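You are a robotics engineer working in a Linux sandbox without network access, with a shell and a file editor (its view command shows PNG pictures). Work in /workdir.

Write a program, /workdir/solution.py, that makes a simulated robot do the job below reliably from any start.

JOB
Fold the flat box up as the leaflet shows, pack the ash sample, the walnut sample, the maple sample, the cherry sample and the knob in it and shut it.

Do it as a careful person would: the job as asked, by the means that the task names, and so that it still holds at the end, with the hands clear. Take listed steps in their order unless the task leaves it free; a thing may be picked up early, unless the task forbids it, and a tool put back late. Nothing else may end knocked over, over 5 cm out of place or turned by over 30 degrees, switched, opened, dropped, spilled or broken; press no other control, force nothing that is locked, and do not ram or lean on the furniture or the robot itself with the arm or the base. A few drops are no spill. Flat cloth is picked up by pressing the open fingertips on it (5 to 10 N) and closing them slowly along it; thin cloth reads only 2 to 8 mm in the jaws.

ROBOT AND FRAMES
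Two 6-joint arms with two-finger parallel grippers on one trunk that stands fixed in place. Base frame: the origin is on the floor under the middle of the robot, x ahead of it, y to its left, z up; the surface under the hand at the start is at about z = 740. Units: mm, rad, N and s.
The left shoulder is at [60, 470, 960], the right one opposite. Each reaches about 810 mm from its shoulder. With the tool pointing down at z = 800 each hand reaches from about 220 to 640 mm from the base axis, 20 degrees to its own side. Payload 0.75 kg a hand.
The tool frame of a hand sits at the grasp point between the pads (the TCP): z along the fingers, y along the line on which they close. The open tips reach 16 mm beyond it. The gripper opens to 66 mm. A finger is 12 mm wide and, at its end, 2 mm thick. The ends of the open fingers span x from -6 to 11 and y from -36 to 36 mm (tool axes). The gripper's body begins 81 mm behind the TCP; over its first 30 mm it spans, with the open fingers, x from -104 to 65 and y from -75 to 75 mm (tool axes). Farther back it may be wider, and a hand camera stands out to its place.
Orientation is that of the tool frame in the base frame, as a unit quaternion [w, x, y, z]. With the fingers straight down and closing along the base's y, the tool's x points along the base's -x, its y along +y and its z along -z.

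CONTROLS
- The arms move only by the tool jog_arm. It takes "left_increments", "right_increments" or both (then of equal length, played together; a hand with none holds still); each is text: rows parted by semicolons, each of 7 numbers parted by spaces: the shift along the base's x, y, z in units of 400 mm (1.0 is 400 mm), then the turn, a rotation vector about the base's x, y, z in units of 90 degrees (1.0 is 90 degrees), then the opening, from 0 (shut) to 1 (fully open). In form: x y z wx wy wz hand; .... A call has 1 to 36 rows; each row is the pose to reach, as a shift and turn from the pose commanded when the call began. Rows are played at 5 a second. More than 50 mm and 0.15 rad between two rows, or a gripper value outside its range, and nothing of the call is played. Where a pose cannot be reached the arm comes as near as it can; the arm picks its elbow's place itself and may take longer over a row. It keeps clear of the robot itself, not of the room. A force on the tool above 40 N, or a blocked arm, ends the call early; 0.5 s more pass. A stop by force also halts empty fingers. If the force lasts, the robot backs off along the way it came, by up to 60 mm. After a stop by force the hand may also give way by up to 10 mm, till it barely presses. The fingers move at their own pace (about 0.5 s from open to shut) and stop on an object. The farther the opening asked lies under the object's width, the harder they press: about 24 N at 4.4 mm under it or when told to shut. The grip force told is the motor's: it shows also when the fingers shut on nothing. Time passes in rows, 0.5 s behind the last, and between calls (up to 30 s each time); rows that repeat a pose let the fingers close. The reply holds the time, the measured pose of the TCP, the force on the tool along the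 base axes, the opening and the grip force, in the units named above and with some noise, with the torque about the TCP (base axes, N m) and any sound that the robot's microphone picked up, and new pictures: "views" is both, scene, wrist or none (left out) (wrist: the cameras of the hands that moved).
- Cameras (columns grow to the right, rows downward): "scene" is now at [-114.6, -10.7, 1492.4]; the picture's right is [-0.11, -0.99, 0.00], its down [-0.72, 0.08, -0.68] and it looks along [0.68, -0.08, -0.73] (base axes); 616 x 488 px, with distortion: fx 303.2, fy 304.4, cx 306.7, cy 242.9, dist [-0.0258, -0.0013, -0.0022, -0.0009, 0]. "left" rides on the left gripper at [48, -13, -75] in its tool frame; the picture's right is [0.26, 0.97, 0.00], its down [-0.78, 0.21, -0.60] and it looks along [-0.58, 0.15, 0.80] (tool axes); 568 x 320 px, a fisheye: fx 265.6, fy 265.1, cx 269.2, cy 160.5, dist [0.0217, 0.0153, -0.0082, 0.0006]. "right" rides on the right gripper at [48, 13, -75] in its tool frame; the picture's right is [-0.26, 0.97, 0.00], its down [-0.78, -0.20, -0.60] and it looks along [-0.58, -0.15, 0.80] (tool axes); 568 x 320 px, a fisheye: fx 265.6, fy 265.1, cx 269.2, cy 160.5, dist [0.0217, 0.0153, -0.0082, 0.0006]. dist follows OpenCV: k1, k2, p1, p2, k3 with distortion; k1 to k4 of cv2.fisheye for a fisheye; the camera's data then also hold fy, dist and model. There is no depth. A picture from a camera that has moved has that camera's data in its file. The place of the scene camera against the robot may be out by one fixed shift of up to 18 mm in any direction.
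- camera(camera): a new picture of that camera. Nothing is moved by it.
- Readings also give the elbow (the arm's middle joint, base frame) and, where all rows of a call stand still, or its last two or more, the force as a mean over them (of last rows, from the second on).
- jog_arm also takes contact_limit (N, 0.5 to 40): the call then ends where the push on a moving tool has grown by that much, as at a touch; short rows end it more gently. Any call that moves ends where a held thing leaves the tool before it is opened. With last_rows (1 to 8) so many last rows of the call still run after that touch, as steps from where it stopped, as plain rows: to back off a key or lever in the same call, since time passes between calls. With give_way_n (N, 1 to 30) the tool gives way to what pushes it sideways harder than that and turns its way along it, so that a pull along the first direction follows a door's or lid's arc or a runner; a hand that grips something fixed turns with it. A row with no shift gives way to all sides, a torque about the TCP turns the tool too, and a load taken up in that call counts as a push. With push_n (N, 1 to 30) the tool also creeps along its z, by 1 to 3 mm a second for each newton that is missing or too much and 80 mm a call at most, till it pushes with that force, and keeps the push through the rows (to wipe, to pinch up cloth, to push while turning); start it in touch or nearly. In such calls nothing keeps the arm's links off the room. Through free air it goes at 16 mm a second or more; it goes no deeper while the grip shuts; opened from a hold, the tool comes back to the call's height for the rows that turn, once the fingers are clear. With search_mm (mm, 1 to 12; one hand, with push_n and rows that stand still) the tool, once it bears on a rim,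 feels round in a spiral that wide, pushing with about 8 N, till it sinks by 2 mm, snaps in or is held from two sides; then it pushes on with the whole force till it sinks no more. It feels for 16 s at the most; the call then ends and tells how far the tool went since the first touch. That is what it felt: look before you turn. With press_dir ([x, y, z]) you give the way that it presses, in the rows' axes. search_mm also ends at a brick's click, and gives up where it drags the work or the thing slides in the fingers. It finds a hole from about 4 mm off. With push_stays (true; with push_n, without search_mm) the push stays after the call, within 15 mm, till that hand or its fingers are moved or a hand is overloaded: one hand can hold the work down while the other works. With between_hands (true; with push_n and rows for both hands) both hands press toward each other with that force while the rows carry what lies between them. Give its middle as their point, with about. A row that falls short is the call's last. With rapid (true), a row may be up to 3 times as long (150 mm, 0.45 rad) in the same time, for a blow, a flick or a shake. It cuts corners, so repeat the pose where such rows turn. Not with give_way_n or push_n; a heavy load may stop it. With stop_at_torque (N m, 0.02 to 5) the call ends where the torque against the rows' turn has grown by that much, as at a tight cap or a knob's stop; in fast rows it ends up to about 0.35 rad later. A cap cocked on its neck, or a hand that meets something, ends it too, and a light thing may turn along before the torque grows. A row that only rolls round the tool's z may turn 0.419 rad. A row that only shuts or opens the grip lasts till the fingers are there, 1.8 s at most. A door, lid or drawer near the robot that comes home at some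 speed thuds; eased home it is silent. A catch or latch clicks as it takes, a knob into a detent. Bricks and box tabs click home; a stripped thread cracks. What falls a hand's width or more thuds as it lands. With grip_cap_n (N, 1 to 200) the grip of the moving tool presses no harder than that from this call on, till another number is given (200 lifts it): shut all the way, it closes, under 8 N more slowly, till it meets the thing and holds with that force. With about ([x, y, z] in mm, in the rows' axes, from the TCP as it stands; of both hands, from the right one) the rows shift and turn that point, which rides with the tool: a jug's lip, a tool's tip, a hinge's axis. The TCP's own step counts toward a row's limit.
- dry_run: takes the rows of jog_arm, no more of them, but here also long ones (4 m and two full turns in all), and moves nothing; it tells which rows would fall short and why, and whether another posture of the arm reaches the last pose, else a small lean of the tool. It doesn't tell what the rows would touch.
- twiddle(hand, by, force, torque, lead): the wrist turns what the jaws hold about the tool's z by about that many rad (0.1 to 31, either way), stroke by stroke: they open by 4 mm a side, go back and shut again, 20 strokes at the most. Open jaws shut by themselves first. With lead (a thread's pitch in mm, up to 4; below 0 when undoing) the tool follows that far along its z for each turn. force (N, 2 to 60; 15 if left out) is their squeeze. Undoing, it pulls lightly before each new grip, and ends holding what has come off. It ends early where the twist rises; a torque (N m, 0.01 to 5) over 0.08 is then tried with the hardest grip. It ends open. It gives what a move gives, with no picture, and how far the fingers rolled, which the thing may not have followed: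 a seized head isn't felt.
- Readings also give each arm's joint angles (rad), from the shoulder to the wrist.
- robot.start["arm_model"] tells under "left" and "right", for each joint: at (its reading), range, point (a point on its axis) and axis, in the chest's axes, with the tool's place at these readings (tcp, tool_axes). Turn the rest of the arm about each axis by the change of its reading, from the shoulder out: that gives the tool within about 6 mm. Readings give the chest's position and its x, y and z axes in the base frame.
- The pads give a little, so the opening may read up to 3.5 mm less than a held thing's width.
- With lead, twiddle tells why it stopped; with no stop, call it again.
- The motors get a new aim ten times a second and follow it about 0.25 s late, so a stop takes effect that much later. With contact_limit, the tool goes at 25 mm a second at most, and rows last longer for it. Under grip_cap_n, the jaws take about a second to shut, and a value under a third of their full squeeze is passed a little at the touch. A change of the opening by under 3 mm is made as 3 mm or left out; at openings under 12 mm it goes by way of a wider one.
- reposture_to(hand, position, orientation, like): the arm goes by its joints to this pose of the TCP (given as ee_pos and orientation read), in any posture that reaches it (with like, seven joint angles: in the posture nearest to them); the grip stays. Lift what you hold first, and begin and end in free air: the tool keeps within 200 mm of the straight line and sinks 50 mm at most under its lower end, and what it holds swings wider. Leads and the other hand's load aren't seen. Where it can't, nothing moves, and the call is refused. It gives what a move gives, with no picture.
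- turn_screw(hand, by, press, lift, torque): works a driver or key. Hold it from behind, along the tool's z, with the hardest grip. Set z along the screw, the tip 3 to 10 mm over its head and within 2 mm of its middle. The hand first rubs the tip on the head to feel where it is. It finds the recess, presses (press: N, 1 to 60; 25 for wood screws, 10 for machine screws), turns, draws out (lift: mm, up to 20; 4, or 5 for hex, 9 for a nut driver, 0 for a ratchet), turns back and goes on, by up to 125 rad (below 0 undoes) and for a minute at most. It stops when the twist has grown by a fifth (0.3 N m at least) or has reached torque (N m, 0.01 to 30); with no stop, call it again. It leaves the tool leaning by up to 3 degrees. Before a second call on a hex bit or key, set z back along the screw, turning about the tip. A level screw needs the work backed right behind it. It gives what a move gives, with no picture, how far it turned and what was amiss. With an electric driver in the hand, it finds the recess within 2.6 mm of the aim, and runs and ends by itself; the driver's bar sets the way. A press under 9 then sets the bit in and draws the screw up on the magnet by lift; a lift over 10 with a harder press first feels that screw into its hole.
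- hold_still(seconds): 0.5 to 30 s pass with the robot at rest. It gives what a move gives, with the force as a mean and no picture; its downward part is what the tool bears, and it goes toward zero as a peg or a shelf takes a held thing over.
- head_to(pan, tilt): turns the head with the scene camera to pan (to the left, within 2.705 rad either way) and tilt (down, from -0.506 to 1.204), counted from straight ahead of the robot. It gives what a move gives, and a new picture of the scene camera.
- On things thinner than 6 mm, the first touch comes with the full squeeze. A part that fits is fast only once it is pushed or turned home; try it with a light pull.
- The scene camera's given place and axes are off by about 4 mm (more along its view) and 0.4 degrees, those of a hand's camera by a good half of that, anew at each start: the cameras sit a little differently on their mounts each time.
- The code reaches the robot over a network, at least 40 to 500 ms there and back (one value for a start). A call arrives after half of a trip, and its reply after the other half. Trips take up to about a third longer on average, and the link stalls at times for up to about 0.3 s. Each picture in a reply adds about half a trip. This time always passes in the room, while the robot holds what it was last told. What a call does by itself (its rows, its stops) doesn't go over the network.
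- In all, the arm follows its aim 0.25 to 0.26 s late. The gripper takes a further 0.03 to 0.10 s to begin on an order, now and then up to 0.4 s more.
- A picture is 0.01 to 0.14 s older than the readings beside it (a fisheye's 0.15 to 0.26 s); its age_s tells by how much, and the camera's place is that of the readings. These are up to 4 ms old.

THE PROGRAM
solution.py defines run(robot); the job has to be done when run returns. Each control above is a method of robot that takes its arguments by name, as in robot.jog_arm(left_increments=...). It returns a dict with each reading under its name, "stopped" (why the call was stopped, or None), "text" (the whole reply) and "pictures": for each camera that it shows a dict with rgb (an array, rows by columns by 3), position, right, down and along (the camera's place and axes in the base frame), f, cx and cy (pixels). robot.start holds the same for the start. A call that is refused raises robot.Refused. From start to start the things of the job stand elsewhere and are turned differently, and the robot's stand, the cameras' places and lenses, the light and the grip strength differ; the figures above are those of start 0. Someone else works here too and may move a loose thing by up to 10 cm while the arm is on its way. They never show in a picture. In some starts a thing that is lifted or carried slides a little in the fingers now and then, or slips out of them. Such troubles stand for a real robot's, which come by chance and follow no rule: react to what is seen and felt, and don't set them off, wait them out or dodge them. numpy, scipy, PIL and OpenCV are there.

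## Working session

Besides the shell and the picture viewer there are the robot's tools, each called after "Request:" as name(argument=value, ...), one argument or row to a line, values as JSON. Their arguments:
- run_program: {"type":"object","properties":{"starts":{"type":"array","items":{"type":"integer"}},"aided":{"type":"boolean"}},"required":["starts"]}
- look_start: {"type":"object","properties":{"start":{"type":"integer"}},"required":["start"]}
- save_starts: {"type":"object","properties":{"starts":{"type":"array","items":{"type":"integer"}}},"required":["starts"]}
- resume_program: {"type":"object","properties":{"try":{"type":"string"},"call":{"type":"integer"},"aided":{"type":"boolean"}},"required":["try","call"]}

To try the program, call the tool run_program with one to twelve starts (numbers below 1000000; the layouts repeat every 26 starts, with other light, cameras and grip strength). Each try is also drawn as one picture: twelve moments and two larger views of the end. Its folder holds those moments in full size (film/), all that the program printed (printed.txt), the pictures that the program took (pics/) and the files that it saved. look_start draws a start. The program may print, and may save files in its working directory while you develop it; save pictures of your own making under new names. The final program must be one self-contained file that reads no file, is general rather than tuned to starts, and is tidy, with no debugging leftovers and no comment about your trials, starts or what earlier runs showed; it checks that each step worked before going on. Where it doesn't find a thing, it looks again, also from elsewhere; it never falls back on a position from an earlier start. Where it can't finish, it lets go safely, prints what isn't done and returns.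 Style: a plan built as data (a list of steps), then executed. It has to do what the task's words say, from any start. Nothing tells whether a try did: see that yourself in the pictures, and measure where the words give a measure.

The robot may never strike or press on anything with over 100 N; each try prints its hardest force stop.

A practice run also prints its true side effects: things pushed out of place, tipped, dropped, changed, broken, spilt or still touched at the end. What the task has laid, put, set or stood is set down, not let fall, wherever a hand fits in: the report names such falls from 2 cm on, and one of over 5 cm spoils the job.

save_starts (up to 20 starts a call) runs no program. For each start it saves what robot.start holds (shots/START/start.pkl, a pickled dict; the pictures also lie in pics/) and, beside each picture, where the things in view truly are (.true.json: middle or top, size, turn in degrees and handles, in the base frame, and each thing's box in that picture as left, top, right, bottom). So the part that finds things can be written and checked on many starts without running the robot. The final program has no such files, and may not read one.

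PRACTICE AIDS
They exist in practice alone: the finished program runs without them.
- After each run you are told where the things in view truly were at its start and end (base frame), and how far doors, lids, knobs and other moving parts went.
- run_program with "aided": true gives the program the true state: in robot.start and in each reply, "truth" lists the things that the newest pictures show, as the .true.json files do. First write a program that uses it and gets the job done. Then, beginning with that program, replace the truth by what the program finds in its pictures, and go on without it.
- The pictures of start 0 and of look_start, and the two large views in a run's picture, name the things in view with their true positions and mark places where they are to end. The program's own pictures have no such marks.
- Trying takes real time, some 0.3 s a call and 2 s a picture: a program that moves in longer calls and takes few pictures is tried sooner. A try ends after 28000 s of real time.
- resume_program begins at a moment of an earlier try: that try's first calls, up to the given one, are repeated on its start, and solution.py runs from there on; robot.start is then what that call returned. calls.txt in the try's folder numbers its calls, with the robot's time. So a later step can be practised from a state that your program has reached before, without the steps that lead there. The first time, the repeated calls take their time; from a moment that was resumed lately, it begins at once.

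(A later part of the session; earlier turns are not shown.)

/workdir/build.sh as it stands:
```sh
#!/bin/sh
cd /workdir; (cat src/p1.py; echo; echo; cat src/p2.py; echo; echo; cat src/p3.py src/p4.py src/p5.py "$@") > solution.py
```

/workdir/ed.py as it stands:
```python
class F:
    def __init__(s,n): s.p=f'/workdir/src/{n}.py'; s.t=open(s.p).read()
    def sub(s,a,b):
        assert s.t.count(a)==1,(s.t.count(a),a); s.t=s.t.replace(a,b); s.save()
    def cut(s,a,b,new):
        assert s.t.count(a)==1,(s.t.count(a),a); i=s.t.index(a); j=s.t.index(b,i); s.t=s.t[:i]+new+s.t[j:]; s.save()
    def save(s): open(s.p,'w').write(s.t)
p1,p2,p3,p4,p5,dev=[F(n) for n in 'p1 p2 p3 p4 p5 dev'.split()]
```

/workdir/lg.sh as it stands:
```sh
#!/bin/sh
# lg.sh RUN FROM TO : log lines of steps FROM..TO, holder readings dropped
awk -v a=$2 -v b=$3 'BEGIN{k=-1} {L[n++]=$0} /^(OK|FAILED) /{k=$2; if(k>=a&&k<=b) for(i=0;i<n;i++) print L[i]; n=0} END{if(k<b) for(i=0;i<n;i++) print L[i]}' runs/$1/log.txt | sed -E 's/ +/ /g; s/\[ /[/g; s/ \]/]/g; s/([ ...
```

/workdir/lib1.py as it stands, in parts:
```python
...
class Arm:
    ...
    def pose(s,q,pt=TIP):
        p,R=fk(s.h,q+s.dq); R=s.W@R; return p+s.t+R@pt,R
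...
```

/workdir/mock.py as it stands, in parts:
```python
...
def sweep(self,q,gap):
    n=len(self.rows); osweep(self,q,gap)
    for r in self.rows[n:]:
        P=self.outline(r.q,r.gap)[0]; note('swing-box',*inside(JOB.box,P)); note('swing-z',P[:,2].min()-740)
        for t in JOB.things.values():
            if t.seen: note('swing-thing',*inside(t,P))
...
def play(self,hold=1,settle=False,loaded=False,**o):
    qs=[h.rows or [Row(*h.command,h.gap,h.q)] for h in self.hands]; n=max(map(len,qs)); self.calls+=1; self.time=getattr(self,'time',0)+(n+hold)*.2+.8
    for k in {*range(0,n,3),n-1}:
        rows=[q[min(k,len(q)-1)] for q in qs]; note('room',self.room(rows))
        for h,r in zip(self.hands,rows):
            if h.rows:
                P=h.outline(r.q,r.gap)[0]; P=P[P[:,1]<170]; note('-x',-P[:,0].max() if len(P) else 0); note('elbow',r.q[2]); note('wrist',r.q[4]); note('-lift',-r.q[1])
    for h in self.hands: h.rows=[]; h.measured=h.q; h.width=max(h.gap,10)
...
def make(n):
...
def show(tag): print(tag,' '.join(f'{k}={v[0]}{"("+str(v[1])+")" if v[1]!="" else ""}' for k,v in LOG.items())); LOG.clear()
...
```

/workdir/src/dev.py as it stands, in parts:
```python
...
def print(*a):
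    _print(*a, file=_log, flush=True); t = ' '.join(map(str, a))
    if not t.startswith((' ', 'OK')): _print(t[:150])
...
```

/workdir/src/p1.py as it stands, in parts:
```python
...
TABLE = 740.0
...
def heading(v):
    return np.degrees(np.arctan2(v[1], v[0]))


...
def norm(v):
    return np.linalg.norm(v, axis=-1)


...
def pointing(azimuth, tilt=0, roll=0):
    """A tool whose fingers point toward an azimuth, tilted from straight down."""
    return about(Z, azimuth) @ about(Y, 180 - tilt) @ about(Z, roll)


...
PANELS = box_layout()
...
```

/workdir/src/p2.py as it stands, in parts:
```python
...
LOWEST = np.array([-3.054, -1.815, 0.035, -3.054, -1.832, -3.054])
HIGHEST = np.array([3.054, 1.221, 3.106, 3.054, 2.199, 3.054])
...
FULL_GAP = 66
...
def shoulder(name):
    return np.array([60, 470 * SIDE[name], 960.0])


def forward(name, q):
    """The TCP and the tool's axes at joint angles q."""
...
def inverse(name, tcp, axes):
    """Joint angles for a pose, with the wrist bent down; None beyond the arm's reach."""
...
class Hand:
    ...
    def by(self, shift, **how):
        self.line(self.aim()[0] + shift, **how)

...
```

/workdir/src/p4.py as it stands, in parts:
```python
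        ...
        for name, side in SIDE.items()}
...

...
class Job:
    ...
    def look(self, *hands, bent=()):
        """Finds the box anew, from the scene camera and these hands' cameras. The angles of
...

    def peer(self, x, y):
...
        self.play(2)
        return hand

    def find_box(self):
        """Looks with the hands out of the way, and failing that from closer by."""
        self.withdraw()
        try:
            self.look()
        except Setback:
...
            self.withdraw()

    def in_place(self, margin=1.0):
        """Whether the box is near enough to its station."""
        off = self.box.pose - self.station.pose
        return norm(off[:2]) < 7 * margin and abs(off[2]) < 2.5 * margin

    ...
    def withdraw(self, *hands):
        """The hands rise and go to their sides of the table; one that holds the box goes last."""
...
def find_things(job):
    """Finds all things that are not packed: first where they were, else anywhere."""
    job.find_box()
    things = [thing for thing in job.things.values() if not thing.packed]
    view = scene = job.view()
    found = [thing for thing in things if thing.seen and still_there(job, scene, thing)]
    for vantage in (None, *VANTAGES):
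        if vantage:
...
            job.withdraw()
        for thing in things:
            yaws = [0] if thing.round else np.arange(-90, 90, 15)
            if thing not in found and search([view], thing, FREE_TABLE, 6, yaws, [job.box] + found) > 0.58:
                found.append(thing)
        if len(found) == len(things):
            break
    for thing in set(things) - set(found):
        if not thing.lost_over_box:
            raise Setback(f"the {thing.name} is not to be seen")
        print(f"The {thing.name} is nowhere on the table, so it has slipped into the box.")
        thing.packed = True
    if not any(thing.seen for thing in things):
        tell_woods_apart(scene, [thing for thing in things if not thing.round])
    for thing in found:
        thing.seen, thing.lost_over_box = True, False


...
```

```bash
cd /workdir && grep -n "peer\|VANTAGES" src/*.py && python3 - <<'E'
from ed import *
p4.cut("    def peer(self","    def in_place(",'''    def peer(self, x, y):
        """Takes the nearer hand's camera high over a place on the table; returns that hand."""
        hand, place = self.left if y > 0 else self.right, np.array([x, y, TABLE])
        axes = pointing(heading(place - shoulder(hand.name)), -5)
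        hand.sweep(inverse(hand.name, place + axes @ [80, 0, -230], axes), FULL_GAP)
        self.play(2)
        return hand

    def find_box(self):
        """Looks with the hands out of the way, and failing that from closer by."""
        self.withdraw()
        try:
            self.look()
        except Setback:
            self.look(self.peer(*min(VANTAGES, key=lambda place: norm(place - self.box.pose[:2]))))
            self.withdraw()

''')
p4.sub("VANTAGES = [(430, 60), (430, 260), (380, -60)]      # from where to take a closer look","VANTAGES = [(450, 240), (450, 50), (450, -120)]     # places at which to take a closer look")
p4.sub('''            job.peer(*vantage)
            view = job.view(job.left)
''','''            view = job.view(job.peer(*vantage))
            job.withdraw()
''')
E
./build.sh && python3 - <<'E'
import sys; sys.argv=['x']
from mock import *
job=make(21); job.box.pose[:]=418,120,0; job.box.angles.update({k:90. for k in PANELS if 'tab' not in k and k!='base'}); job.box.angles.update({'back wall':52,'lid':30,'flap':57})
for v in VANTAGES:
    h=job.peer(*v); tcp,ax=forward(h.name,h.q); eye=tcp+ax@[48,0,-75]; d=ax@[-0.58,0,0.8]
    print(h.name,tcp,h.q,((h.q-LOWEST)*(HIGHEST-h.q)>0).all(),'centre of view',eye+d*(740-eye[2])/d[2]); job.withdraw(); show(v)
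E
W=150 ./lg.sh 062_start94 1 1 | sed -n '/^ 139/,/^ 143/p;/^ 15[2-9]/p;/^ 16[0-2]/p'
```

```text
src/p4.py:9:VANTAGES = [(430, 60), (430, 260), (380, -60)]      # from where to take a closer look
src/p4.py:56:    def peer(self, x, y):
src/p4.py:67:            self.peer(*VANTAGES[0])
src/p4.py:318:    for vantage in (None, *VANTAGES):
src/p4.py:320:            job.peer(*vantage)
left [398.6 270.3 976.1] [0.5 0.2 1.6 0.  1.4 0. ] True centre of view [525.7 195.3 740. ]
(450, 240) swing-box=106.0(wall top) swing-z=160.0 swing-thing=143.36(0) room=446.14 -x=0.0 elbow=1.6 wrist=1.06 -lift=-0.2
left [409.4  93.7 976.1] [ 0.8  0.7  0.9 -0.   1.7  0. ] True centre of view [509.8 -14.4 740. ]
(450, 50) swing-box=36.47(flap) swing-z=160.0 swing-thing=143.36(0) room=272.68 -x=-520.44 elbow=0.86 wrist=1.06 -lift=-0.66
right [ 405.6 -159.8  976.1] [ 0.7  0.4  1.2 -0.   1.6 -0. ] True centre of view [515.4 -61.3 740. ]
(450, -120) swing-box=57.15(near wing) swing-z=160.0 swing-thing=187.67(0) room=339.14 -x=-511.14 elbow=1.22 wrist=1.06 -lift=-0.45
 139 l[-27 1.9 62.6] d[-3.5 1.9 -5.9] g66 
 141 l[0.4 3.6 36.8] d[0.4 3.6 -2.2] g66 
 142 l[0.7 4.3 18.7] d[0.7 4.3 -6.3] g66 
 143 l[5 -2.7 22.8] d[5 -2.7 12.8] g66 
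 154 l[-25.4 0.6 61.2] d[-3.7 0.6 -3.3] g66 
 156 l[1.8 2.7 37.2] d[1.8 2.7 -1.8] g66 
 157 l[4 1.4 24.9] d[4 1.4 -0.1] g66 
 158 l[3.6 -1.3 14.6] d[3.6 -1.3 4.6] g66 
 159 l[3.3 -1.1 8.1] d[3.3 -1.1 1.1] g47 
 160 l[3 -0.7 41.4] d[-0.3 -0.7 -2.7] g47 
 161 l[4.1 3.3 36.3] d[0.8 3.3 4.2] g47 
 162 l[3.2 0.5 26.1] d[-0.1 0.5 1.1] g47 
```

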